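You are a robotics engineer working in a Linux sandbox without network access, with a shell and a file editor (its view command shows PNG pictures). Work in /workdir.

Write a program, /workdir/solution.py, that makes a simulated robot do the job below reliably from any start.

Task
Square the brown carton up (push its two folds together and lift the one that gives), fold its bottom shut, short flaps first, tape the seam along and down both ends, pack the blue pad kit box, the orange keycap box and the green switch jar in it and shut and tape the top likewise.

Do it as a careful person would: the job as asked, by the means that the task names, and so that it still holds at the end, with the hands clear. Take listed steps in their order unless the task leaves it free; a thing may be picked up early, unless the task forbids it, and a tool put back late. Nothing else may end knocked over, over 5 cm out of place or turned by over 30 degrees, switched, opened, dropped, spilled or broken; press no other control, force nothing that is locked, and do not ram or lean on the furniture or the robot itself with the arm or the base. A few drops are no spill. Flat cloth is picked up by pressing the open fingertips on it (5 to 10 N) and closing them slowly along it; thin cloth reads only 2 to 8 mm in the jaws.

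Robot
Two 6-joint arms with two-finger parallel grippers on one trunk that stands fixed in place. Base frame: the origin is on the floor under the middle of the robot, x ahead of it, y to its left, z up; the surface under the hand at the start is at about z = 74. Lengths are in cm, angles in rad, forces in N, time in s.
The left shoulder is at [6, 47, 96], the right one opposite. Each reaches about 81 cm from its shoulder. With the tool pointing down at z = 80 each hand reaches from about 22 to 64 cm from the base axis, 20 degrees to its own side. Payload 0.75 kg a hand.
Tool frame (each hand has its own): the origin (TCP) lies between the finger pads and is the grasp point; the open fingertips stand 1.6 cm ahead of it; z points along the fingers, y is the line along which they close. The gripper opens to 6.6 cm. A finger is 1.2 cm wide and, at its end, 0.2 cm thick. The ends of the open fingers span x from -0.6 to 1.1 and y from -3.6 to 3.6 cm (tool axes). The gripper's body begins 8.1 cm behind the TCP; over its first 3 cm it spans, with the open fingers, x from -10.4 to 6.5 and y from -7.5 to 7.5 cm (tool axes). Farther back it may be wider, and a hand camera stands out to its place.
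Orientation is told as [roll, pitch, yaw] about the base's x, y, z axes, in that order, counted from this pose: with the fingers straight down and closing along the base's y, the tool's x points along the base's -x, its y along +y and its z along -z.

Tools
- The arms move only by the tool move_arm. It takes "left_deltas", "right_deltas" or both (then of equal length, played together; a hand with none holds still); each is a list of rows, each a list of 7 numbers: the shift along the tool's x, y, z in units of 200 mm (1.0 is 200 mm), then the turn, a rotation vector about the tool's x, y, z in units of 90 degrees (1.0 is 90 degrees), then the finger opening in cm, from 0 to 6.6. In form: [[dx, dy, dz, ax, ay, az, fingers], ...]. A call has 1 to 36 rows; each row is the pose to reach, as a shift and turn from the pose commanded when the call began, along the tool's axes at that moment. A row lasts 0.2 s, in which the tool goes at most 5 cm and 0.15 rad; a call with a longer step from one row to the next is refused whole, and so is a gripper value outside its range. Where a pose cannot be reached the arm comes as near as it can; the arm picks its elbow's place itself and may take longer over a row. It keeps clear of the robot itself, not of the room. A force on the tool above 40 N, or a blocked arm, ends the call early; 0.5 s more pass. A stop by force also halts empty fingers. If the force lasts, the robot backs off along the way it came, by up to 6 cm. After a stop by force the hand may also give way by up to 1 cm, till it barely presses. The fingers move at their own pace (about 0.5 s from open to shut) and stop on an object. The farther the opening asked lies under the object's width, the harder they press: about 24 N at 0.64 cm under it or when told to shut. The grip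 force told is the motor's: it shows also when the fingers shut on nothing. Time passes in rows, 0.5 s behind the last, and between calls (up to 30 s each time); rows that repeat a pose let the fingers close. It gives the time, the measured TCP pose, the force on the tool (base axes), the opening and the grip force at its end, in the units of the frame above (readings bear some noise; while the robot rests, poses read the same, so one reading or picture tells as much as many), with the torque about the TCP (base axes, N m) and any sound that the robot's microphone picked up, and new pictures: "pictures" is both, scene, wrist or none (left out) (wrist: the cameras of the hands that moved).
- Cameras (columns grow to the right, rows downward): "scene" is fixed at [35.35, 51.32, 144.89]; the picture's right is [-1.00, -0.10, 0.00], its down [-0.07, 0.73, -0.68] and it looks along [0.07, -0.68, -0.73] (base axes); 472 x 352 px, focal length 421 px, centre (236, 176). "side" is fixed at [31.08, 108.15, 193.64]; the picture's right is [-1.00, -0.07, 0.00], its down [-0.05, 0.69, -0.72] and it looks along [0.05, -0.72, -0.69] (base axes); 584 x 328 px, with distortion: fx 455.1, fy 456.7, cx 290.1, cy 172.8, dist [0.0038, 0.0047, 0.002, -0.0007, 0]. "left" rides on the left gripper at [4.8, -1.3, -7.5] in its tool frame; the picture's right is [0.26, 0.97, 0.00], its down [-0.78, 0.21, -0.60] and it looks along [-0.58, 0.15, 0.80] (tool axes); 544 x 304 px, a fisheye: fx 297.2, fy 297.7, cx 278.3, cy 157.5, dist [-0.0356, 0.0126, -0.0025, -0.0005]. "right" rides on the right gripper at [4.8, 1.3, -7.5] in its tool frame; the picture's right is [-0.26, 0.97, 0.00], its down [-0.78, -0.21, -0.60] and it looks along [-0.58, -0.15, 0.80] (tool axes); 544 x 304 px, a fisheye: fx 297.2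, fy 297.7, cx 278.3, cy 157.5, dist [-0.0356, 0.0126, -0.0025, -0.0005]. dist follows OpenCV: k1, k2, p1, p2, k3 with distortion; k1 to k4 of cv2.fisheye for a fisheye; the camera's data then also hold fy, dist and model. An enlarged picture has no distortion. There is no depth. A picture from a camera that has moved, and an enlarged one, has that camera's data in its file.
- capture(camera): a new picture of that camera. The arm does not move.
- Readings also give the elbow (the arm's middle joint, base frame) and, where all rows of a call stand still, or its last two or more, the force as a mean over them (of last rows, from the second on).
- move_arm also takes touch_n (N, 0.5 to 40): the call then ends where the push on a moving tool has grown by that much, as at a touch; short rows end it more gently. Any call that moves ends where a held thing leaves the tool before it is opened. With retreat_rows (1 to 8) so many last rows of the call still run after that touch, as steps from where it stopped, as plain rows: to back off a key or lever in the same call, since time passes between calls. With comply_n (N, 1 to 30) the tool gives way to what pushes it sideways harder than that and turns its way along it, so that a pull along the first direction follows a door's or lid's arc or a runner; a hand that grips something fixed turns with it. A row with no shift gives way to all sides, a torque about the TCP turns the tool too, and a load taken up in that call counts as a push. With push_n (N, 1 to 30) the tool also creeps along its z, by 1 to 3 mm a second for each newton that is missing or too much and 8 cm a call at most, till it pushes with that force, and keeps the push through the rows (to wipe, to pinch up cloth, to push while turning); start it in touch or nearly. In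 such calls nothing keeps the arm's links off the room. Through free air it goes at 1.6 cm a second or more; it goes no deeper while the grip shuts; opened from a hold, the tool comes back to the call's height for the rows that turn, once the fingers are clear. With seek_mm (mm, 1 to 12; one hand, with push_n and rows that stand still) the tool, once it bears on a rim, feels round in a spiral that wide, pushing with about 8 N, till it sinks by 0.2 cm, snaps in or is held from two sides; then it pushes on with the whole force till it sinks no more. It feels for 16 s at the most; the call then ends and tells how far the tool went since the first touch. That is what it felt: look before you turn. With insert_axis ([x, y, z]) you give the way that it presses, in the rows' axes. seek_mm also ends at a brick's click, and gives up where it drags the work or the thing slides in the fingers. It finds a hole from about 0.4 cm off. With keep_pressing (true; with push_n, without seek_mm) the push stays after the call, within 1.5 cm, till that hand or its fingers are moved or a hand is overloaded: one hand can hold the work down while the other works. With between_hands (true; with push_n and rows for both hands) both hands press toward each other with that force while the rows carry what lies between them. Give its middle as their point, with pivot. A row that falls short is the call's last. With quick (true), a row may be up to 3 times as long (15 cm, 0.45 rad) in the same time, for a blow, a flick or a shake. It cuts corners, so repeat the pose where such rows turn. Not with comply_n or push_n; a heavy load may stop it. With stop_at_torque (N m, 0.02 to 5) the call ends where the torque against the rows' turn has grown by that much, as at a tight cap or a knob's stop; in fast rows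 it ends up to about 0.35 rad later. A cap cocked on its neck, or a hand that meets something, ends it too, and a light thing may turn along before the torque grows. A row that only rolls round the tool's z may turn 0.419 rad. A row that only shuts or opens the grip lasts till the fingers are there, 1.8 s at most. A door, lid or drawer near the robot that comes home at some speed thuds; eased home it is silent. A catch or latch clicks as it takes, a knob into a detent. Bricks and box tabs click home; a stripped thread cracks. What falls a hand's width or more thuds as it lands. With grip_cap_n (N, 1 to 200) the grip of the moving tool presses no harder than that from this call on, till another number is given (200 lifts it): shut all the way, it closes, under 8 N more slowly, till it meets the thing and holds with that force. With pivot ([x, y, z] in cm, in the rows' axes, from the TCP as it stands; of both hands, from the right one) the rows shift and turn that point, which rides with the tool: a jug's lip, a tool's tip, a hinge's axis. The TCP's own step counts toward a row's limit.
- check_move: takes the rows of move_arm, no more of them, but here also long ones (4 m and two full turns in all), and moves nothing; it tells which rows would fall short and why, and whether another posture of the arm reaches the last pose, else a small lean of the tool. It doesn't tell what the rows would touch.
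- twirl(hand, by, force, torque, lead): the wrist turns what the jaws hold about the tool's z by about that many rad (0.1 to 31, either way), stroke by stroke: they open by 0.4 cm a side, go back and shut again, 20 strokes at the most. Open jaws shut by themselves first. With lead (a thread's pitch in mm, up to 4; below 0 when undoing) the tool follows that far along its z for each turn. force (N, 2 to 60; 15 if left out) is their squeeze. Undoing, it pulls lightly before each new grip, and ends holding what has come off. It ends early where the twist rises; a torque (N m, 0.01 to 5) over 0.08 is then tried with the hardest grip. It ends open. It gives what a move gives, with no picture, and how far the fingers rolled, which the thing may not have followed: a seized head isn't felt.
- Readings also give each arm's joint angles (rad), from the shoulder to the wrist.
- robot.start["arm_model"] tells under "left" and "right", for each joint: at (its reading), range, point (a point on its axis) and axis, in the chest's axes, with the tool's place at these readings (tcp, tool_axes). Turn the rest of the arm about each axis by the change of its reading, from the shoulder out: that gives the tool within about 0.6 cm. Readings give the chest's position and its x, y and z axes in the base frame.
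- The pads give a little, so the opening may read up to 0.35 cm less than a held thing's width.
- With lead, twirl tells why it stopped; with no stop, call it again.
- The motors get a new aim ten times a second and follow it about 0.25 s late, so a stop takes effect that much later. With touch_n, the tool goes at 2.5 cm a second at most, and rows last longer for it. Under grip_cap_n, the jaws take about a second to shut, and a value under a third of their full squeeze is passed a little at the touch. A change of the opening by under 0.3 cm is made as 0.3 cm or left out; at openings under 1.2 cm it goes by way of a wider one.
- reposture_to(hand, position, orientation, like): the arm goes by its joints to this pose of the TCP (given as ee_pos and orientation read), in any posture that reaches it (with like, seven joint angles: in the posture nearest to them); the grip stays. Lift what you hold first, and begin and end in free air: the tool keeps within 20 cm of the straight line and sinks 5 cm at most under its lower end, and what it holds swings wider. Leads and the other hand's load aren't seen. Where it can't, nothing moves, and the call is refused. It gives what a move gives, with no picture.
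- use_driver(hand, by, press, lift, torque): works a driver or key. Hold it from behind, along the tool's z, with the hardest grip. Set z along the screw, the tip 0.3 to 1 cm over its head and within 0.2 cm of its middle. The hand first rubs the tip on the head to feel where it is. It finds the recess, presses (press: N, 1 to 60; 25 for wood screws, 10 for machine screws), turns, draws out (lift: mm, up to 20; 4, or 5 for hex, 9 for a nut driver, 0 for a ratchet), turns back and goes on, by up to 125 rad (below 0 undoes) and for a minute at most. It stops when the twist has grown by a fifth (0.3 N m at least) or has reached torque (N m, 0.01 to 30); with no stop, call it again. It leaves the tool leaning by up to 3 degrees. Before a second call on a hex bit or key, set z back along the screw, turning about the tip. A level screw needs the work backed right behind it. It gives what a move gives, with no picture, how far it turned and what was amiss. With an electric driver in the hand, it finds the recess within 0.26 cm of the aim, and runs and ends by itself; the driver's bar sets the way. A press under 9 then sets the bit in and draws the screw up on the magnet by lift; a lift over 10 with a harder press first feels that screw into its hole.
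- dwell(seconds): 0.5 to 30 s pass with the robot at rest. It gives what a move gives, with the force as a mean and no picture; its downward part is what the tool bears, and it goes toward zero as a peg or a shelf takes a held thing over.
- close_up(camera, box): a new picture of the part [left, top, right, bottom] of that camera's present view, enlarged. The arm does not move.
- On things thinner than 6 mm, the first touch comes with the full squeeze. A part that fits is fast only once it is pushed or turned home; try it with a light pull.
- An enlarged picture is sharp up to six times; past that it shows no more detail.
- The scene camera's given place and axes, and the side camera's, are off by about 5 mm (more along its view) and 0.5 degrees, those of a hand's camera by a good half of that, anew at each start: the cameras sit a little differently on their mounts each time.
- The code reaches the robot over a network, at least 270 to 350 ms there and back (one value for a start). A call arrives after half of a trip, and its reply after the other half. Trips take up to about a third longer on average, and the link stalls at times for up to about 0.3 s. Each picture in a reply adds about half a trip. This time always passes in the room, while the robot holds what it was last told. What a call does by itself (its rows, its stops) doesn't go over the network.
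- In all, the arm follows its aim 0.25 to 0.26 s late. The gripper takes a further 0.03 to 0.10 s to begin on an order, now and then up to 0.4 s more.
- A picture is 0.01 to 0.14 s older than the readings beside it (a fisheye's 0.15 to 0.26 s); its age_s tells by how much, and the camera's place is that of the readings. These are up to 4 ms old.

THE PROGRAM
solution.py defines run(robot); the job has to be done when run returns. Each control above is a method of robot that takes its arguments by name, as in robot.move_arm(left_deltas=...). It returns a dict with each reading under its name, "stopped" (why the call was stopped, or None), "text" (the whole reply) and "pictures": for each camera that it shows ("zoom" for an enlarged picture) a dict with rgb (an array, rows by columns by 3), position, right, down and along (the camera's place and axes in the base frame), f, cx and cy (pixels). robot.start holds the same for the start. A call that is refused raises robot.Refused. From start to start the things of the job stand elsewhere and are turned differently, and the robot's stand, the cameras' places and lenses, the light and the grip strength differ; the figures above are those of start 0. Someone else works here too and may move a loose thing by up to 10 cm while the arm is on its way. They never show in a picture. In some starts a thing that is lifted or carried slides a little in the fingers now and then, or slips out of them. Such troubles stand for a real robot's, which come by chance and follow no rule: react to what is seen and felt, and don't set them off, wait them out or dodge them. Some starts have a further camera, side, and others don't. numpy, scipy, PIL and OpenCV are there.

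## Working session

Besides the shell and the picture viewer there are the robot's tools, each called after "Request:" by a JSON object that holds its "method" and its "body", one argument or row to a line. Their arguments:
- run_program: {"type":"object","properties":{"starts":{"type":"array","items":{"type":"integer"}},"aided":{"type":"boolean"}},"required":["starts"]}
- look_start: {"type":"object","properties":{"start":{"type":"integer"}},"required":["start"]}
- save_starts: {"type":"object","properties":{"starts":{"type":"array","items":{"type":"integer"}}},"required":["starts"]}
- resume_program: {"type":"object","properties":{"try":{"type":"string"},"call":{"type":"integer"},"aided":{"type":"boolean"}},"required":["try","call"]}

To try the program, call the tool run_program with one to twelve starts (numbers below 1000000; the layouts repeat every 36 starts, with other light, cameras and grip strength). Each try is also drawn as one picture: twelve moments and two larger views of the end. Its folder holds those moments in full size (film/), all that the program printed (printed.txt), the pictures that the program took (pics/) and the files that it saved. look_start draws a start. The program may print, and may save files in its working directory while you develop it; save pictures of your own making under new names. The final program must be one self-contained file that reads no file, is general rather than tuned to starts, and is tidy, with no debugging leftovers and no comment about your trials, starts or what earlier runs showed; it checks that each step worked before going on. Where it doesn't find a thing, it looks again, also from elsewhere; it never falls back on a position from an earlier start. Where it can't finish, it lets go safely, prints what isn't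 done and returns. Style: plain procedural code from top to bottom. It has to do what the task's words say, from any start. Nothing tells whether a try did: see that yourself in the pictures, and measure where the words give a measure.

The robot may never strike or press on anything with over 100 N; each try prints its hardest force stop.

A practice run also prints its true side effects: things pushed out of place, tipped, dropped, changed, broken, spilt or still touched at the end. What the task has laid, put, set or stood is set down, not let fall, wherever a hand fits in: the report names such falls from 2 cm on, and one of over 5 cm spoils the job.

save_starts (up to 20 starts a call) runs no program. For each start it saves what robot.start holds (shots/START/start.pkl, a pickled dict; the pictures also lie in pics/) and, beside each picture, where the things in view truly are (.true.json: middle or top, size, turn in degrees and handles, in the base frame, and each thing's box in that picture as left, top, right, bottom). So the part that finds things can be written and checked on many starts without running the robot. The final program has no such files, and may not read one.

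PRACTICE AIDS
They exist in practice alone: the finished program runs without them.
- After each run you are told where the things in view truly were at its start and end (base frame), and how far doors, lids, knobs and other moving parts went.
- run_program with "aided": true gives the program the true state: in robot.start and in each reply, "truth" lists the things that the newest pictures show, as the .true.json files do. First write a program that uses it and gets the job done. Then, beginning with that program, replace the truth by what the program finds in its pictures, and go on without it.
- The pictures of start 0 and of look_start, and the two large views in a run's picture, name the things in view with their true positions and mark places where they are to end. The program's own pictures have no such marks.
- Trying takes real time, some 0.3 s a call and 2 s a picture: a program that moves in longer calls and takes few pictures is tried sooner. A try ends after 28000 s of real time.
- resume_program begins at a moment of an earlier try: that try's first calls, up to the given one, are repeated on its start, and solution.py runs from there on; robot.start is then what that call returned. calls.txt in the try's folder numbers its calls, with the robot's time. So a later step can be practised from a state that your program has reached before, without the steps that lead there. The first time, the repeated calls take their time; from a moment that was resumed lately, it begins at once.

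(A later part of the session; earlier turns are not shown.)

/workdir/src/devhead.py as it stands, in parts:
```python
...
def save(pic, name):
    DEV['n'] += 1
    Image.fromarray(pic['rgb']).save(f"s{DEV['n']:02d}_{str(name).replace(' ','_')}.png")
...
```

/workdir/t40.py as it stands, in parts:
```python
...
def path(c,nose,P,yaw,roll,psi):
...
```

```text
truly, parts that move: brown carton left wall turns from 90 (shut) to 0 (open) degrees: 2 at the start, 2 to 135 on the way, 89.8 at the end; brown carton back wall turns from 90 (shut) to 0 (open) degrees: 178 at the start, 45 to 178 on the way, 90.2 at the end; brown carton front top flap turns from 90 (shut) to 0 (open) degrees: 0 at the start, -63.7 to 90.3 on the way, 90.3 at the end; brown carton left top flap turns from 90 (shut) to 0 (open) degrees: 0 at the start, 0 to 139 on the way, 90 at the end; brown carton back top flap turns from 90 (shut) to 0 (open) degrees: 0 at the start, -68.6 to 90.3 on the way, 90.3 at the end; brown carton left bottom flap turns from 90 (shut) to 0 (open) degrees: 0 at the start, 0 to 147.2 on the way, 89.7 at the end; brown carton front bottom flap turns from 90 (shut) to 0 (open) degrees: 0 at the start, -8.6 to 90.3 on the way, 90 at the end; brown carton back bottom flap turns from 90 (shut) to 0 (open) degrees: 0 at the start, -7.2 to 90.4 on the way, 90 at the end
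The carton is packed, shut and taped.

start 274: the program ran to its end; ended at 1323 s after 680 calls; force stops 0; side effects: none; picture: runs/119_start274/film.png
truly, at the start (base frame, cm): brown carton middle [38.0, -5.5, 74.2], turned -104.0 degrees; blue pad kit box middle [33.1, 16.5, 75.9], turned -94.0 degrees; brown carton inside top [33.7, -4.5, 81.8], turned -104.0 degrees; orange keycap box middle [45.2, 17.8, 75.3], turned 76.0 degrees; green switch jar middle [55.1, 12.4, 76.2], turned -73.0 degrees; brown carton back wall middle [34.4, -20.1, 75.1], turned to 178.0 degrees (shut 90.0, open 0.0); brown carton left wall middle [38.8, -2.1, 74.8], turned to 2.0 degrees (shut 90.0, open 0.0); brown carton front bottom flap middle [29.4, -3.4, 74.2], turned to 0.0 degrees (shut 90.0, open 0.0); brown carton left bottom flap middle [30.6, -0.1, 74.8], turned to 0.0 degrees (shut 90.0, open 0.0); brown carton back bottom flap middle [25.8, -18.0, 75.1], turned to 0.0 degrees (shut 90.0, open 0.0); brown carton right wall middle [33.6, -23.5, 74.4], turned to 2.0 degrees (shut 90.0, open 0.0); brown carton front top flap middle [46.6, -7.6, 74.2], turned to 0.0 degrees (shut 90.0, open 0.0); brown carton left top flap middle [47.1, -4.1, 74.8], turned to 0.0 degrees (shut 90.0, open 0.0); brown carton back top flap middle [43.1, -22.2, 75.1], turned to 0.0 degrees (shut 90.0, open 0.0); brown carton right bottom flap middle [25.4, -21.5, 74.4], turned to -0.0 degrees (shut 90.0, open 0.0); brown carton right top flap middle [41.9, -25.5, 74.4], turned to -0.0 degrees (shut 90.0, open 0.0)
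truly, at the end (base frame, cm): brown carton middle [37.0, 1.2, 86.6], turned 162.0 degrees; blue pad kit box middle [34.0, 26.6, 75.9], turned 0.0 degrees; brown carton inside top [34.6, -6.1, 91.1], turned 162.0 degrees; orange keycap box middle [49.1, 23.6, 75.3], turned 91.0 degrees; green switch jar middle [57.2, 34.9, 76.3], turned -46.0 degrees; brown carton back bottom flap middle [33.6, -9.8, 91.7], turned to 90.3 degrees (shut 90.0, open 0.0); brown carton back wall middle [32.4, -13.5, 86.6], turned to 89.0 degrees (shut 90.0, open 0.0); brown carton left bottom flap middle [41.7, -8.5, 91.3], turned to 90.2 degrees (shut 90.0, open 0.0); brown carton right bottom flap middle [27.7, -3.7, 91.3], turned to 90.2 degrees (shut 90.0, open 0.0); brown carton front bottom flap middle [35.8, -2.4, 91.7], turned to 90.3 degrees (shut 90.0, open 0.0); brown carton back top flap middle [32.4, -13.4, 77.8], turned to 0.4 degrees (shut 90.0, open 0.0); brown carton left wall middle [45.3, -9.6, 86.6], turned to 91.0 degrees (shut 90.0, open 0.0); brown carton right wall middle [24.1, -2.6, 86.6], turned to 91.0 degrees (shut 90.0, open 0.0); green cable middle [33.8, 48.5, 74.3]; green plug middle [43.4, 43.5, 74.5], turned -90.0 degrees; brown carton left top flap middle [45.3, -9.6, 78.2], turned to 0.0 degrees (shut 90.0, open 0.0)
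truly, parts that move: brown carton back wall turns from 90 (shut) to 0 (open) degrees: 178 at the start, 45 to 178 on the way, 89 at the end; brown carton left wall turns from 90 (shut) to 0 (open) degrees: 2 at the start, 2 to 135 on the way, 91 at the end; brown carton front bottom flap turns from 90 (shut) to 0 (open) degrees: 0 at the start, -5.7 to 90.3 on the way, 90.3 at the end; brown carton left bottom flap turns from 90 (shut) to 0 (open) degrees: 0 at the start, 0 to 148.1 on the way, 90.2 at the end; brown carton back bottom flap turns from 90 (shut) to 0 (open) degrees: 0 at the start, -5.9 to 90.3 on the way, 90.3 at the end; brown carton right wall turns from 90 (shut) to 0 (open) degrees: 2 at the start, 2 to 135 on the way, 91 at the end; brown carton front top flap turns from 90 (shut) to 0 (open) degrees: 0 at the start, -1.7 to 3.9 on the way, 1.5 at the end; brown carton left top flap turns from 90 (shut) to 0 (open) degrees: 0 at the start, 0 to 0 on the way, 0 at the end
Not done: the tape gun is not picked up, and the steps after that are not done

start 275: the program ran to its end; ended at 2162 s after 1252 calls; force stops 0; side effects: none; picture: runs/119_start275/film.png
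truly, at the start (base frame, cm): brown carton middle [39.0, -12.4, 74.2], turned -96.0 degrees; blue pad kit box middle [27.4, 15.3, 75.9], turned 24.0 degrees; brown carton inside top [34.5, -11.9, 81.8], turned -96.0 degrees; orange keycap box middle [40.5, 8.4, 75.3], turned 106.0 degrees; green switch jar middle [53.6, 9.3, 76.2], turned -113.0 degrees; brown carton left bottom flap middle [30.9, -8.0, 74.8], turned to 0.0 degrees (shut 90.0, open 0.0); brown carton front bottom flap middle [30.1, -11.4, 74.2], turned to 0.0 degrees (shut 90.0, open 0.0); brown carton left wall middle [39.4, -8.9, 74.8], turned to 2.0 degrees (shut 90.0, open 0.0); brown carton back bottom flap middle [28.5, -26.3, 75.1], turned to 0.0 degrees (shut 90.0, open 0.0); brown carton back wall middle [37.3, -27.3, 75.1], turned to 178.0 degrees (shut 90.0, open 0.0); brown carton left top flap middle [47.8, -9.9, 74.8], turned to 0.0 degrees (shut 90.0, open 0.0); brown carton right bottom flap middle [28.5, -29.8, 74.4], turned to -0.0 degrees (shut 90.0, open 0.0); brown carton front top flap middle [47.8, -13.4, 74.2], turned to 0.0 degrees (shut 90.0, open 0.0); brown carton right wall middle [36.9, -30.8, 74.4], turned to 2.0 degrees (shut 90.0, open 0.0); brown carton back top flap middle [46.1, -28.3, 75.1], turned to 0.0 degrees (shut 90.0, open 0.0); brown carton right top flap middle [45.4, -31.7, 74.4], turned to -0.0 degrees (shut 90.0, open 0.0)
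truly, at the end (base frame, cm): brown carton middle [37.0, 4.6, 79.2], turned -9.0 degrees; blue pad kit box middle [42.5, -4.6, 76.6], turned 77.0 degrees; brown carton inside top [35.8, -3.0, 74.8], turned -9.0 degrees; orange keycap box middle [29.6, -2.5, 76.0], turned -99.0 degrees; green switch jar middle [36.2, -1.6, 76.6], turned 0.0 degrees; brown carton back top flap middle [35.3, -6.9, 84.3], turned to 90.3 degrees (shut 90.0, open 0.0); brown carton front top flap middle [36.4, 0.8, 84.3], turned to 90.2 degrees (shut 90.0, open 0.0); green plug middle [38.4, 38.5, 74.5], turned -90.0 degrees; brown carton back wall middle [34.7, -10.6, 79.2], turned to 90.4 degrees (shut 90.0, open 0.0); green cable middle [28.8, 43.5, 74.3]; brown carton left top flap middle [28.6, -1.9, 83.9], turned to 90.1 degrees (shut 90.0, open 0.0); red tape gun middle [39.7, -51.5, 76.9], turned 8.0 degrees; brown carton left wall middle [24.8, -1.3, 79.2], turned to 89.6 degrees (shut 90.0, open 0.0); brown carton right top flap middle [43.1, -4.2, 83.9], turned to 90.0 degrees (shut 90.0, open 0.0); second keyboard half middle [49.8, 43.7, 76.1], turned -90.0 degrees; brown carton back bottom flap middle [35.3, -6.9, 74.2], turned to 90.0 degrees (shut 90.0, open 0.0)
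truly, parts that move: brown carton left bottom flap turns from 90 (shut) to 0 (open) degrees: 0 at the start, 0 to 148 on the way, 89.7 at the end; brown carton front bottom flap turns from 90 (shut) to 0 (open) degrees: 0 at the start, -4.9 to 90.3 on the way, 90 at the end; brown carton left wall turns from 90 (shut) to 0 (open) degrees: 2 at the start, 2 to 135 on the way, 89.6 at the end; brown carton back bottom flap turns from 90 (shut) to 0 (open) degrees: 0 at the start, -4.9 to 90.3 on the way, 90 at the end; brown carton back wall turns from 90 (shut) to 0 (open) degrees: 178 at the start, 45 to 178 on the way, 90.4 at the end; brown carton left top flap turns from 90 (shut) to 0 (open) degrees: 0 at the start, -0.6 to 147 on the way, 90.1 at the end; brown carton right bottom flap turns from 90 (shut) to 0 (open) degrees: -0 at the start, -0 to 153 on the way, 89.7 at the end; brown carton front top flap turns from 90 (shut) to 0 (open) degrees: 0 at the start, -67 to 90.3 on the way, 90.2 at the end
The carton is packed, shut and taped.

start 276: the program ran to its end; ended at 2414 s after 1393 calls; force stops 0; side effects: none; picture: runs/119_start276/film.png
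truly, at the start (base frame, cm): brown carton middle [40.2, 1.9, 74.2], turned -109.0 degrees; blue pad kit box middle [25.4, 14.1, 75.9], turned -89.0 degrees; brown carton inside top [36.0, 3.3, 81.8], turned -109.0 degrees; orange keycap box middle [37.5, 28.2, 75.3], turned 43.0 degrees; green switch jar middle [53.1, 15.5, 76.2], turned -97.0 degrees; brown carton back bottom flap middle [27.0, -9.5, 75.1], turned to 0.0 degrees (shut 90.0, open 0.0); brown carton back wall middle [35.4, -12.4, 75.1], turned to 178.0 degrees (shut 90.0, open 0.0); brown carton front bottom flap middle [31.8, 4.7, 74.2], turned to 0.0 degrees (shut 90.0, open 0.0); green plug middle [38.4, 48.5, 74.5], turned -90.0 degrees; brown carton left bottom flap middle [33.3, 7.9, 74.8], turned to 0.0 degrees (shut 90.0, open 0.0); brown carton left wall middle [41.3, 5.2, 74.8], turned to 2.0 degrees (shut 90.0, open 0.0); brown carton back top flap middle [43.9, -15.2, 75.1], turned to 0.0 degrees (shut 90.0, open 0.0); green cable middle [28.8, 53.5, 74.3]; brown carton front top flap middle [48.6, -1.0, 74.2], turned to 0.0 degrees (shut 90.0, open 0.0); second keyboard half middle [49.8, 53.7, 76.1], turned -90.0 degrees; brown carton left top flap middle [49.4, 2.5, 74.8], turned to 0.0 degrees (shut 90.0, open 0.0)
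truly, at the end (base frame, cm): brown carton middle [37.2, 5.6, 79.2], turned -9.0 degrees; blue pad kit box middle [42.2, -2.4, 76.6], turned 78.0 degrees; brown carton inside top [36.0, -2.0, 74.8], turned -9.0 degrees; orange keycap box middle [29.8, -1.0, 76.0], turned 78.0 degrees; green switch jar middle [36.0, 0.5, 76.6], turned 32.0 degrees; brown carton front top flap middle [36.6, 1.8, 84.3], turned to 90.3 degrees (shut 90.0, open 0.0); brown carton left top flap middle [28.6, -0.8, 83.9], turned to 90.0 degrees (shut 90.0, open 0.0); brown carton back top flap middle [35.2, -5.8, 84.3], turned to 90.3 degrees (shut 90.0, open 0.0); brown carton back wall middle [34.6, -9.6, 79.2], turned to 89.6 degrees (shut 90.0, open 0.0); brown carton left wall middle [24.9, -0.2, 79.2], turned to 90.4 degrees (shut 90.0, open 0.0); red tape gun middle [44.9, -47.8, 76.9], turned -17.0 degrees; green plug middle [38.4, 48.5, 74.5], turned -90.0 degrees; brown carton right top flap middle [43.2, -3.2, 83.9], turned to 90.0 degrees (shut 90.0, open 0.0); green cable middle [28.8, 53.5, 74.3]; brown carton front bottom flap middle [36.6, 1.8, 74.2], turned to 90.0 degrees (shut 90.0, open 0.0); brown carton left bottom flap middle [28.6, -0.8, 74.5], turned to 89.7 degrees (shut 90.0, open 0.0)
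truly, parts that move: brown carton back bottom flap turns from 90 (shut) to 0 (open) degrees: 0 at the start, -4.6 to 90.3 on the way, 90 at the end; brown carton back wall turns from 90 (shut) to 0 (open) degrees: 178 at the start, 45 to 178 on the way, 89.6 at the end; brown carton front bottom flap turns from 90 (shut) to 0 (open) degrees: 0 at the start, -4 to 90.3 on the way, 90 at the end; brown carton left bottom flap turns from 90 (shut) to 0 (open) degrees: 0 at the start, 0 to 146.3 on the way, 89.7 at the end; brown carton left wall turns from 90 (shut) to 0 (open) degrees: 2 at the start, 2 to 135 on the way, 90.4 at the end; brown carton back top flap turns from 90 (shut) to 0 (open) degrees: 0 at the start, -68.9 to 90.3 on the way, 90.3 at the end; brown carton front top flap turns from 90 (shut) to 0 (open) degrees: 0 at the start, -65.9 to 90.3 on the way, 90.3 at the end; brown carton left top flap turns from 90 (shut) to 0 (open) degrees: 0 at the start, 0 to 139.8 on the way, 90 at the end
The carton is packed, shut and taped.
```

```bash
cd /workdir; for s in 263 267 274; do echo "=== $s"; cat runs/119_start$s/printed.txt | tail -8; tail -5 runs/119_start$s/calls.txt | cut -c1-200; ls runs/119_start$s/pics | wc -l; ls runs/119_start$s/pics | tail -12; done; wc -l src/*.py
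```

```text
=== 263
Not done: the short top flaps are not folded, and the steps after that are not done
815 1407.4 s capture
816 1407.9 s capture
817 1412.4 s move_arm
818 1413.5 s reposture_to
819 1414.5 s reposture_to
244
839_left.json
839_left.png
840_right.json
840_right.png
841_scene.json
841_scene.png
866_left.json
866_left.png
867_right.json
867_right.png
868_scene.json
868_scene.png
=== 267
Not done: the tape gun is not found, and the steps after that are not done
1211 2087.5 s capture
1212 2089.3 s move_arm
1213 2092.6 s move_arm
1214 2093.7 s reposture_to
1215 2094.7 s reposture_to
356
959_right.json
959_right.png
972_left.json
972_left.png
976_left.json
976_left.png
984_left.json
984_left.png
990_left.json
990_left.png
997_left.json
997_left.png
=== 274
Not done: the tape gun is not picked up, and the steps after that are not done
676 1309.8 s capture
677 1317.4 s move_arm
678 1320.9 s move_arm
679 1321.9 s reposture_to
680 1323.0 s reposture_to
208
699_right.json
699_right.png
701_right.json
701_right.png
711_right.json
711_right.png
718_right.json
718_right.png
723_right.json
723_right.png
733_right.json
733_right.png
   305 src/a_motion.py
   346 src/b_find.py
   161 src/b_truth.py
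   254 src/b_vision.py
  1151 src/c_job.py
    39 src/d_main.py
    72 src/devhead.py
    21 src/t_probe.py
    13 src/t_x.py
  2362 total
```

```bash
cd /workdir; cat src/d_main.py; grep -n "^def " src/*.py | grep -v t_x | cut -c1-140
```

```text
# ---------------------------------------------------------------- the job

def job():
    c, u = survey()
    goal = squaring_place(*S['home'])
    rest('right')
    clear_room(work_room(c, u, goal), outline(c, u, -11, 26, -13, 13))
    mark('cleared')  #dev
    c, f = tape_end('bottom', *shut_end('bottom', *erect(c, u, goal)))
    tape_end('top', *shut_end('top', *pack(*turn_over(c, f))))


def let_go():
    """Puts the tape gun back, sets down whatever else a hand still holds, and takes both hands clear."""
    try:
        if 'gun' in S and holding_gun():
            return_gun()
    except Failed as trouble:
        S['flaws'].append(str(trouble))
    for h in HANDS:
        if S['grip'][h] == 0 and opening(h) > 0.2:
            bear_down([h], 0.5, 30)
            fingers(OPEN, [h], grip_cap_n=200)
    rest(*HANDS)


def run(robot):
    robot = start(robot)  #dev
    #final begin(robot)
    try:
        job()
    except Exception as trouble:
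        import traceback; isinstance(trouble, Failed) or log('CRASH', traceback.format_exc()[-900:])  #dev
        S['flaws'].append(f'{trouble}, and the steps after that are not done')
    let_go()
    log('END', S['flaws'])  #dev
    print('Not done: ' + '; '.join(S['flaws']) if S['flaws'] else 'The carton is packed, shut and taped.')
src/a_motion.py:36:def need(ok, what):
src/a_motion.py:43:def vec(*a):
src/a_motion.py:47:def unit(v):
src/a_motion.py:52:def at(p, z):
src/a_motion.py:56:def sin(deg):
src/a_motion.py:60:def cos(deg):
src/a_motion.py:64:def tan(deg):
src/a_motion.py:68:def way(deg):
src/a_motion.py:72:def heading(v):
src/a_motion.py:76:def wrap(deg, period=360):
src/a_motion.py:80:def turn(axis, deg):
src/a_motion.py:84:def axes(z, x):
src/a_motion.py:90:def tip(p, r, g=None, y=0.0):
src/a_motion.py:95:def blend(a, b, t):
src/a_motion.py:99:def gap(a, b):
src/a_motion.py:105:def shoulder(hand):
src/a_motion.py:109:def forward(hand, q):
src/a_motion.py:118:def stretch(hand, p, r):
src/a_motion.py:122:def joints(hand, p, r):
src/a_motion.py:134:def reachable(hand, p, r, margin=0.1):
src/a_motion.py:140:def within_reach(hand, p, r):
src/a_motion.py:146:def pose(hand):
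src/a_motion.py:150:def reading(reply, hand):
src/a_motion.py:154:def opening(hand):
src/a_motion.py:158:def lead(hand, p, r):
src/a_motion.py:168:def move(left=None, right=None, step=3.0, spin=0.11, **options):
src/a_motion.py:202:def shifted(hand, by, g=None):
src/a_motion.py:207:def fingers(g, hands, **options):
src/a_motion.py:211:def wait(seconds):
src/a_motion.py:217:def swing(hand, p, r, g=None):
src/a_motion.py:223:def travel(**goals):
src/a_motion.py:232:def reposture(hand, p, r):
src/a_motion.py:244:def settle(hands=HANDS):
src/a_motion.py:258:def held_up(hand):
src/a_motion.py:263:def bear_down(hands, press, most=3.5):
src/a_motion.py:274:def go_clear(**goals):
src/a_motion.py:284:def rest(*hands):
src/a_motion.py:288:def look_pose(hand, eye, target):
src/a_motion.py:295:def begin(robot):
src/b_find.py:8:def calibrated(view):
src/b_find.py:12:def edginess(view, parts, colours):
src/b_find.py:18:def agreement(views, parts, colours):
src/b_find.py:23:def best_fit(views, model, colours, fits):
src/b_find.py:27:def best_place(views, parts, colour, reach):
src/b_find.py:43:def locate(views, model, colours, guesses, spread, search, tries=1):
src/b_find.py:50:def learn(views, errors):
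src/b_find.py:60:def see_tube(views, c, yaws, search):
src/b_find.py:65:def flap_angle(views, x, k):
src/b_find.py:87:def see_standing(views, c, f, flaps, below, search):
src/b_find.py:104:def shows_inside(views, c, f, name):
src/b_find.py:114:def onto_carton(view, carton):
src/b_find.py:122:def tape_marks(views, x):
src/b_find.py:141:def patches(view, colour, z, smallest, largest):
src/b_find.py:149:def filled(views, parts, colour):
src/b_find.py:156:def item_model(size):
src/b_find.py:163:def see_item(view, name, spots, yaws, sizes, search):
src/b_find.py:179:def spot_item(view, name):
src/b_find.py:186:def lying_gun(x, side=0):
src/b_find.py:196:def see_gun(view, guesses, search, side=0, close=False):
src/b_find.py:212:def red_patches(view):
src/b_find.py:216:def spot_gun(view):
src/b_find.py:225:def bare_table(views):
src/b_find.py:236:def table_edge(bare):
src/b_find.py:243:def held_gun(roller, r):
src/b_find.py:254:def hand_error(view, carton, l):
src/b_find.py:264:def onto_seam(view, c, f, top):
src/b_find.py:282:def swung(roller, r, f, x):
src/b_find.py:289:def edge_maps(view):
src/b_find.py:295:def slide(maps, layers, pixels, reach):
src/b_find.py:301:def onto_side(view, carton):
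src/b_find.py:321:def see_from_side(view, roller, r, f):
src/b_find.py:339:def see_from_front(view, roller, r, f, swings):
src/b_truth.py:5:def soft(f):
src/b_truth.py:13:def things(cams=('side', 'scene')):
src/b_truth.py:22:def box_truth(T):
src/b_truth.py:35:def shear(T):
src/b_truth.py:40:def flap_truth(T, f):
src/b_truth.py:47:def flap_note(step, place):
src/b_truth.py:64:def note(name, pic=None, half=22):
src/b_truth.py:76:def look(*cams):
src/b_truth.py:98:def told_tube(x, share):
src/b_truth.py:105:def told_standing(x, share):
src/b_truth.py:112:def told_item(name, seen):
src/b_truth.py:118:def told_gun(seen):
src/b_truth.py:124:def told_packed(c, f):
src/b_truth.py:129:def gun_truth(top):
src/b_truth.py:138:def told_held(name, q, m, share, c, f, top):
src/b_truth.py:144:def gun_note(name, c, f, top):
src/b_truth.py:149:def box_off(c, f):
src/b_truth.py:154:def told_in(c, f):
src/b_truth.py:159:def gun_state(name):
src/b_vision.py:10:def ramp(x, zero, one):
src/b_vision.py:14:def project(view, points):
src/b_vision.py:19:def on_plane(view, pixels, z):
src/b_vision.py:24:def sample(image, pixels):
src/b_vision.py:33:def cover(view, parts, scale=1.0):
src/b_vision.py:41:def grain(view, parts):
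src/b_vision.py:46:def blobs(shows):
src/b_vision.py:51:def solid(shows):
src/b_vision.py:59:def make_view(name, reply):
src/b_vision.py:99:def look(*cameras):
src/b_vision.py:103:def corrected(view, error):
src/b_vision.py:111:def block(origin, *sides):
src/b_vision.py:115:def drum(centre, axis, radius):
src/b_vision.py:120:def hidden(view, points, parts, owner=-1):
src/b_vision.py:132:def contours(view, parts, spacing=5):
src/b_vision.py:153:def match_edges(view, points, colours, reach):
src/b_vision.py:172:def best_shift(view, parts, colour, reach):
src/b_vision.py:186:def solve(views, model, state, prior, spread, targets):
src/b_vision.py:202:def fit(views, model, colours, guess, spread, search=0, errors=None, capture=2.0):
src/b_vision.py:229:def carton_parts(c, u, w, angle, flaps):
src/b_vision.py:245:def lying(x):
src/b_vision.py:251:def standing(x):
src/c_job.py:13:def work_place(end):
src/c_job.py:21:def look_at(c, height):
src/c_job.py:28:def find_tube(c, u=None):
src/c_job.py:43:def find_standing(c, f, top, *states):
src/c_job.py:58:def find_item(name, views=()):
src/c_job.py:71:def find_gun(views=()):
src/c_job.py:89:def survey():
src/c_job.py:110:def hover(tcp, r, height):
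src/c_job.py:115:def off_carton(tcp, r):
src/c_job.py:122:def item_grasps(p, along, size, leans):
src/c_job.py:136:def packable(p, along, size):
src/c_job.py:140:def holding(name):
src/c_job.py:144:def pull_free(name):
src/c_job.py:153:def take_item(name, leans):
src/c_job.py:186:def outline(c, u, a0, a1, b0, b1):
src/c_job.py:191:def item_outline(p, along, size, more=0.0):
src/c_job.py:196:def clearance(shapes, free=1):
src/c_job.py:204:def least(field, shape):
src/c_job.py:210:def work_room(c, u, goal):
src/c_job.py:220:def better_spots(name, zones, carton):
src/c_job.py:236:def placings(item, grasp, spots):
src/c_job.py:247:def set_aside(name, spots):
src/c_job.py:271:def clear_room(zones, carton):
src/c_job.py:276:def carton_moved():
src/c_job.py:283:def put_in(name, grasp, c, f):
src/c_job.py:323:def pack(c, f, flaps):
src/c_job.py:345:def squaring_place(gun, nose):
src/c_job.py:352:def finger_on(hand, p, spot):
src/c_job.py:360:def drag(c, u, goal, yaw, spots, top, above, press):
src/c_job.py:382:def drag_flat(c, u, goal, angle):
src/c_job.py:392:def fold_stop(c, u, push, height, lean=32, g=0.0):
src/c_job.py:399:def right_fold(c, u, angle, push, press):
src/c_job.py:403:def pop_open(c, u, fork, prop):
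src/c_job.py:452:def bend_square(c, u, angle, higher):
src/c_job.py:494:def square(c, u, goal):
src/c_job.py:513:def stand_up(c, u, angle):
src/c_job.py:548:def shift_carton(c, f, top, flap, goal, g):
src/c_job.py:565:def flap_pose(hand, c, f, top, long, angle, radius, g, lean, back, rise=0.0):
src/c_job.py:579:def both(step):
src/c_job.py:583:def flap_moves(place, steps, step=1.0):
src/c_job.py:587:def flap_approach(place, first):
src/c_job.py:600:def flap_push(place, steps):
src/c_job.py:623:def flap_leave():
src/c_job.py:637:def fold_shorts(c, f, top, now, most):
src/c_job.py:647:def long_start(now):
src/c_job.py:651:def long_steps(now):
src/c_job.py:656:def fold_longs(c, f, top, now):
src/c_job.py:665:def fold_longs_in_turn(c, f, top, now):
src/c_job.py:679:def fold_last_long(c, f, top, now):
src/c_job.py:690:def spread_longs(c, f, flaps):
src/c_job.py:713:def gun_path(c, nose):
src/c_job.py:729:def gun_pose(c, f, top, a, h, lean, across=0.0):
src/c_job.py:737:def roller_at(c, f, top):
src/c_job.py:743:def holding_gun():
src/c_job.py:747:def grip_gun(c, nose, side, path):
src/c_job.py:768:def release_gun():
src/c_job.py:773:def tip_gun(c, nose, side):
src/c_job.py:784:def turn_gun_over(c, nose):
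src/c_job.py:804:def lift_gun(c, nose):
src/c_job.py:817:def take_gun():
src/c_job.py:841:def lay_gun():
src/c_job.py:856:def return_gun():
src/c_job.py:868:def sight_side(c, f, top):
src/c_job.py:886:def sight_front(c, f, top, widest, bias=(0, 0)):
src/c_job.py:896:def hold_seam(c, f, top):
src/c_job.py:915:def hold_beside(c, f, top):
src/c_job.py:923:def roll(place, steps, step):
src/c_job.py:927:def rub_far_wall(place):
src/c_job.py:943:def climb_corner(place):
src/c_job.py:953:def roll_along(place, end):
src/c_job.py:961:def lay_strip(place, line):
src/c_job.py:976:def tape(c, f, top, across):
src/c_job.py:995:def untaped(c, f, top, views):
src/c_job.py:1007:def tape_end(end, c, f, top, flaps):
src/c_job.py:1033:def astray(c, f, goal, g):
src/c_job.py:1040:def slide_in_place(end, c, f, states):
src/c_job.py:1057:def stand_ready(end, c, f, flaps):
src/c_job.py:1070:def erect(c, u, goal):
src/c_job.py:1084:def shut_end(end, c, f, top, flaps):
src/c_job.py:1110:def flip(c, f):
src/c_job.py:1142:def turn_over(c, f):
src/d_main.py:5:def job():
src/d_main.py:15:def let_go():
src/d_main.py:29:def run(robot):
src/devhead.py:5:def log(*a):
src/devhead.py:8:def save(pic, name):
src/devhead.py:11:def zoom(name, p, half=25, cam='side'):
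src/devhead.py:20:def shot(name, cam):
src/devhead.py:22:def st(name='', hands=HANDS):
src/devhead.py:39:def mark(name):
src/devhead.py:43:def start(robot, run=None, call=0):
src/devhead.py:53:def platform(h, p, r):
src/devhead.py:57:def lead(h, p, r):
src/devhead.py:65:def resume(robot):
src/t_probe.py:3:def run(robot):
```

```bash
cd /workdir; nproc; for d in runs/119_start*; do echo $d $(stat -c '%w' $d | cut -c12-19) $(ls -tr --time-style=+%T -l $d/pics | sed -n '2p;$p' | awk '{print $6}') $(stat -c '%y' $d/film.png | cut -c12-19); done; sed -n 71,88p src/c_job.py; sed -n 637,646p src/c_job.py; sed -n 743,866p src/c_job.py; sed -n 1007,1032p src/c_job.py; sed -n 1084,1109p src/c_job.py; sed -n 186,224p src/b_find.py
```

```text
2
runs/119_start262 04:07:11 00:00:00 00:00:00 00:00:00
runs/119_start263 04:07:11 00:00:00 00:00:00 00:00:00
runs/119_start264 04:07:34 00:00:00 00:00:00 00:00:00
runs/119_start265 04:07:34 00:00:00 00:00:00 00:00:00
runs/119_start267 04:07:34 00:00:00 00:00:00 00:00:00
runs/119_start268 04:06:56 00:00:00 00:00:00 00:00:00
runs/119_start269 04:07:34 00:00:00 00:00:00 00:00:00
runs/119_start272 04:06:55 00:00:00 00:00:00 00:00:00
runs/119_start273 04:06:54 00:00:00 00:00:00 00:00:00
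runs/119_start274 04:07:12 00:00:00 00:00:00 00:00:00
runs/119_start275 04:06:55 00:00:00 00:00:00 00:00:00
runs/119_start276 04:07:11 00:00:00 00:00:00 00:00:00
def find_gun(views=()):
    """Looks for the tape gun in these views, then where it last lay, then all over the table's right side, turning to whatever is red."""
    seen = next(filter(None, map(spot_gun, views)), None)
    last = [S['lies'][0]] if 'lies' in S else []
    for p in last + [vec(x, y, TABLE) for x, y in ((44, -52), (28, -52), (28, -36), (44, -34), (58, -44), (50, -66), (30, -22))]:
        for _ in range(0 if seen else 3):
            go_clear(right=look_pose('right', vec(np.clip(p[0] - 16, 20, 38), p[1] + 3, TABLE + 36), p))
            view, = look('right')
            seen, before = spot_gun(view) or seen, p
            p = seen[0] if seen else np.mean(red_patches(view) or [p], 0)
            if np.linalg.norm(p - before) < 4:
                break
    need(seen, 'the tape gun is not found')
    told_gun(seen)  #dev
    S['lies'] = seen
    return seen


def fold_shorts(c, f, top, now, most):
    """Folds the short flaps in and creases them, bent past flat, so that they stay down."""
    place = (c, f, top, False)
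    steps = [{h: max((t for t in SHORT_STEPS if t[0] <= min(s[0], most[h]))) for h in HANDS} for s in SHORT_STEPS if s[0] > min(min(now) - 35, 60)]
    flap_approach(place, {h: (min(s[0], angle - 24), *s[1:]) for (h, s), angle in zip(steps[0].items(), now)})
    if not flap_push(place, steps[1:] + steps[-1:]):
        return flap_leave()
    flap_moves(place, [(120, 4.3, 0, 14, 5), (90, 4.5, 0, 14, 8), (60, 5, 0, 14, 14), (60, 5, 0, 14, 26, 8)], 1.5)


def holding_gun():
    return 1.6 < opening('right') < 2.8 and S['grip']['right'] == 0 and S['reply']['right_grasp_force'] > 3


def grip_gun(c, nose, side, path):
    """Comes down behind the path's start, looking at the gun on the way, and grips its handle loosely; gives the path as corrected, or None."""
    travel(right=(path[0][0] + 14 * UP, path[0][1], OPEN))
    across = np.cross(UP, nose)
    for height in (10, 4):
        move(right=(path[0][0] + height * UP, path[0][1]))
        settle(['right'])
        seen = see_gun(*look('right'), [np.r_[c[:2], heading(nose)]], 4.5 if side else 3, side, True)
        told_gun(seen and seen[1:])  #dev
        if not seen or np.linalg.norm(seen[1] - c) > 4.3:
            return None
        shift = (seen[1] - c + (path[0][0] - c) @ nose * (seen[2] - nose)) @ across * across
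        shift += (0 if side else 0.5) * np.clip((seen[1] - c) @ nose - 0.2, -1.6, 1.6) * nose
        c, path = c + shift, [(p + shift, r) for p, r in path]
    (p, r), g = path[0], 5 + abs(sin(side))
    behind = p - (0 if side else 2) * nose
    if not move(right=[(behind + 3.5 * UP, r, g), (behind, r), (p, r)], step=1):
        fingers(0, ['right'], grip_cap_n=10)
    return path if 1.6 < opening('right') < 3.8 else None


def release_gun():
    fingers(5.5, ['right'], grip_cap_n=200)
    move(right=within_reach('right', *shifted('right', 9 * UP)[:2]))


def tip_gun(c, nose, side):
    """Takes the gun that stands on edge by its handle and tips it over onto its plate."""
    tcp, r = lying_gun(np.r_[c[:2], heading(nose)], side)[5].mean(0) + 0.6 * UP, gun_path(c, nose)[0][1]
    path = grip_gun(c, nose, side, [within_reach('right', tcp + a / 25 * UP, turn(nose, -a * sin(side)) @ r) for a in (0, 25, 50)])
    if path:
        fingers(0, ['right'], grip_cap_n=200)
        move(right=path[1:], step=1.5)
        st('tipped', ['right'])  #dev
    release_gun()


def turn_gun_over(c, nose):
    """Lifts the gun by its handle's end until it hangs, stands it on its nose and lays it down on its plate."""
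    tcp, r = gun_path(c + turn(UP, heading(nose)) @ vec(-5.2, 3.5, 0), nose)[0]
    path = grip_gun(c, nose, 180, [within_reach('right', tcp + 14 * (a / 90) ** 2 * nose + 28 * sin(a) * UP, r) for a in range(0, 91, 15)])
    foot, r = vec(max(52, S['edge'] + 22), S['home'][0][1], TABLE), axes(-UP, way(180))
    if path and not move(right=path[1:], step=1.5):
        fingers(0, ['right'], grip_cap_n=200)
        travel(right=within_reach('right', foot + vec(2.9, 0, 30), r))
        st('hanging', ['right'])  #dev
    if holding_gun():
        bear_down(['right'], 0.8, 9)
        st('on nose', ['right'])  #dev
        arm = vec(2.9, 0, pose('right')[0][2] - TABLE)
        move(right=[within_reach('right', foot + arm, r)] * 4, grip_cap_n=10)
        move(right=[within_reach('right', foot + turn(way(90), -a) @ arm + max(a - 50, 0) / 7 * way(0), r) for a in range(10, 91, 10)], step=1.2)
        st('laid', ['right'])  #dev
        S['lies'] = (foot - 10 * way(0), way(0), 0)
    release_gun()


def lift_gun(c, nose):
    """Lifts the gun's handle in a loose grip, so that it swings against the hand, and then holds it tight."""
    path = grip_gun(c, nose, 0, gun_path(c, nose))
    if path:
        move(right=path[1:], step=1.5)
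    fingers(0 if holding_gun() else 5, ['right'], grip_cap_n=200)
    st('gun up', ['right'])  #dev
    if holding_gun():
        move(right=within_reach('right', at(path[-1][0], 102), path[-1][1]))
    gun = axes(vec(cos(GUN_STOP), 0, -sin(GUN_STOP)), vec(sin(GUN_STOP), 0, cos(GUN_STOP))).T
    S['gun'] = (gun @ (GUN_ROLLER - GUN_GRIP + 0.5 * way(0)), gun)


def take_gun():
    """Picks the gun up, after laying it on its plate if it has fallen otherwise. Its home follows half way where someone has moved it."""
    last = S['lies'][0]
    c, nose, side = find_gun()
    if np.linalg.norm(c - last) > 4:
        S['home'] = (S['home'][0] + (c - last) / 2, S['home'][1])
    for tries in range(14):
        grip = at(c, TABLE + 3) - (10.5 if side else 5.3) * nose
        beyond = stretch('right', grip, DOWN_AXES) - REACH
        awkward = grip[0] < 27 + 4 * max(nose[0], 0) or beyond > 0
        if awkward and side % 180 == 0 and (tries % 3 < 2 or beyond > 4):
            drag(c, nose, c + 10 * unit(vec(48, -47, TABLE) - c), 0, {'right': vec(2.5, 0, 0)}, TABLE + 5.7, 6, 0.4)
        elif side == 180:
            turn_gun_over(c, nose)
        elif side:
            tip_gun(c, nose, side)
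        else:
            lift_gun(c, nose)
        if holding_gun():
            return
        c, nose, side = find_gun()
    raise Failed('the tape gun is not picked up')


def lay_gun():
    """Lowers the gun, nearly level, onto its nose and lays down its handle, which turns in the fingers."""
    c, nose, _ = S['lies'] = (*S['home'], 0)
    path = gun_path(c - 1.2 * nose, nose)
    above = within_reach('right', at(path[-1][0], 102), path[-1][1])
    if travel(right=above) and holding_gun():
        reposture('right', *above)
    need(gap(pose('right'), above)[0] < 3 or not holding_gun(), 'the tape gun is not put back')
    for point in path[::-1]:
        gun_state('  lay') if DEV.get('gun') else None  #dev
        if holding_gun():
            move(right=point, step=1.5)
    release_gun()


def return_gun():
    """Puts the gun back, anew if it has slipped and come to lie elsewhere."""
    for last in (False, False, True):
        if holding_gun():
            lay_gun()
        (c, nose, side), (home, direction) = find_gun(), S['home']
        log('   gun off home', (c - home)[:2], round(wrap(heading(nose) - heading(direction))))  #dev
        if last or (np.linalg.norm(c - home) < 3.5 and nose @ direction > cos(20) and not side):
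            return
        take_gun()

def tape_end(end, c, f, top, flaps):
    """Lays a strip from either end, turning the carton round in between, and more as long as a stretch has not stuck; gives the carton's place."""
    missing, states, strips = ['seam'], [flaps], 0
    for across in (0, 0, 0.4, -0.4, 0, 0.4, -0.4, 0):
        if 'near end' in missing and ('far end' not in missing or strips > 1):
            f, strips = -f, 0
        c, f = slide_in_place(end, c, f, states)
        mark('ready')  #dev
        rest('left')
        take_gun()
        tape(c, f, top, across)
        return_gun()
        c, f, flaps, views = find_standing(c, f, top, *([SHUT, CREASED] if 'seam' in missing else [SHUT]))
        shut = min(flaps[2:]) > 80
        strips += shut
        missing, states = (untaped(c, f, top, views), [SHUT]) if shut else (['seam'], [flaps])
        note('closed', True, 14); log('missing', missing); mark('closed')  #dev
        if not missing:
            break
    need(shut, f'the {end} is not taped')
    S['flaws'] += [f"the {end}'s {name} is not wholly taped" for name in missing]
    return c, f


# ---------------------------------------------------------------- shutting an end, turning the carton over

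def shut_end(end, c, f, top, flaps):
    """Folds the upper flaps, short ones first; gives the carton's place and flap angles."""
    packed = end == 'top'
    most, least_rest = ({'left': 133, 'right': 149}, vec(70, 80)) if packed else (both(155), vec(83, 83))
    for _ in range(3):
        fold_shorts(c, f, top, flaps[:2], most)
        c, f, flaps, _ = find_standing(c, f, top, np.r_[85, 85, flaps[2:]])
        mark('shorts')  #dev
        if all(flaps[:2] > least_rest):
            break
    need(min(flaps[:2]) > 65, f'the short {end} flaps are not folded')
    for _ in range(5):
        if max(flaps[2:]) > max(min(flaps[2:]) + 15, 22) or max(flaps[2:]) > 36:
            fold_last_long(c, f, top, flaps[2:])
        elif packed or min(flaps[:2]) < 80:
            fold_longs_in_turn(c, f, top, flaps[2:])
        else:
            fold_longs(c, f, top, flaps[2:])
        c, f, flaps, _ = find_standing(c, f, top, np.r_[np.minimum(flaps[:2], 89), 50, 50])
        mark('longs')  #dev
        if min(flaps[2:]) > 36:
            break
    need(min(flaps[2:]) > 33, f'the long {end} flaps are not folded')
    return c, f, top, flaps


def lying_gun(x, side=0):
    """The tape gun as it lies on its plate (side 0), on edge (90, -90), or with the plate on top (180), which hides most of the roll."""
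    r = turn(UP, x[2]) @ turn(way(90), {90: -6, -90: -20}.get(side, 0)) @ turn(way(0), side)
    parts = held_gun(r @ GUN_ROLLER, r)
    for k in (2, 4) if side == 180 else ():
        parts[k] += np.maximum(2.5 - parts[k] @ r[:, 1:2], 0) * r[:, 1]
    shift = at(x, TABLE - np.vstack(parts)[:, 2].min())
    return [part + shift for part in parts]


def see_gun(view, guesses, search, side=0, close=False):
    """The best fit of the gun that lies on this side, from close by of its handle alone: its merit, place, direction and side; None if it is poor."""
    def model(x):
        return [lying_gun(x, side)[k] for k in ([5] if close else [5, 2, 4])]

    x, share, errors = locate([view], model, ['red'] if close else ['gun'] * 3, guesses, vec(20, 20, 20), search, 2)
    if side == 180 and not close:
        x, share, errors = locate([view], lambda x: model(x)[:1], ['red'], [x + (0, 0, yaw) for yaw in (-10, 0, 10)], vec(20, 20, 20), 4)
    view, parts = corrected(view, errors[0]), lying_gun(x, side)
    (area, full), roll = filled([view], parts[5:], 'red'), np.prod(filled([view], parts[2:3], 'gun'))
    shown = cover(view, model(x) + parts[1:2] * (side != 180)) > cover(view, parts[3:4]) * (side == 180)
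    merit = np.sum((2 * view['gun'] - 1) * view['clear'] * shown) * grain(view, parts) ** 2 + edginess(view, parts, ['any'] * 5 + ['red'])
    log('     gun', side, x, round(share, 2), round(area), round(full, 2), round(roll), round(merit)) if DEV.get('v') else None  #dev
    return (merit, at(x, TABLE), way(x[2]), side) if share > 0.4 and full > 0.58 and area > 12 and (close or roll > 7) else None


def red_patches(view):
    return [at(p, TABLE) for p in patches(view, 'red', TABLE + 4, 9, 130) if p[1] < 0]


def spot_gun(view):
    """The gun's place, its direction and the side that it lies on."""
    guesses, fits = [np.r_[p[:2], yaw] for p in red_patches(view) for yaw in range(-180, 180, 10)], []
    for side in (0, 180, 90, -90):
        if guesses and all(found[0] < 195 for found in fits):
            fits += filter(None, [see_gun(view, guesses, 9, side)])
    return max(fits, key=lambda found: found[0])[1:] if fits else None
```

```bash
cd /workdir; python3 - <<'E'
from PIL import Image, ImageDraw
import glob,os
def last(s,n):
    fs=sorted(glob.glob(f'runs/119_start{s}/pics/*.png'),key=lambda f:int(os.path.basename(f).split('_')[0]))
    return fs[-n:]
rows=[last(263,4),last(267,8)[:4],last(267,4),last(274,8)[:4],last(274,4)]
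W,H=480,290
im=Image.new('RGB',(W*4,H*len(rows)))
d=ImageDraw.Draw(im)
for i,r in enumerate(rows):
    for j,f in enumerate(r):
        a=Image.open(f).convert('RGB'); a.thumbnail((W,H)); im.paste(a,(j*W,i*H)); d.text((j*W+3,i*H+3),f.split('start')[1].replace('/pics',''),fill=(255,0,255))
im.save('/tmp/sheet.png')
E
```

```text
(no output)
```

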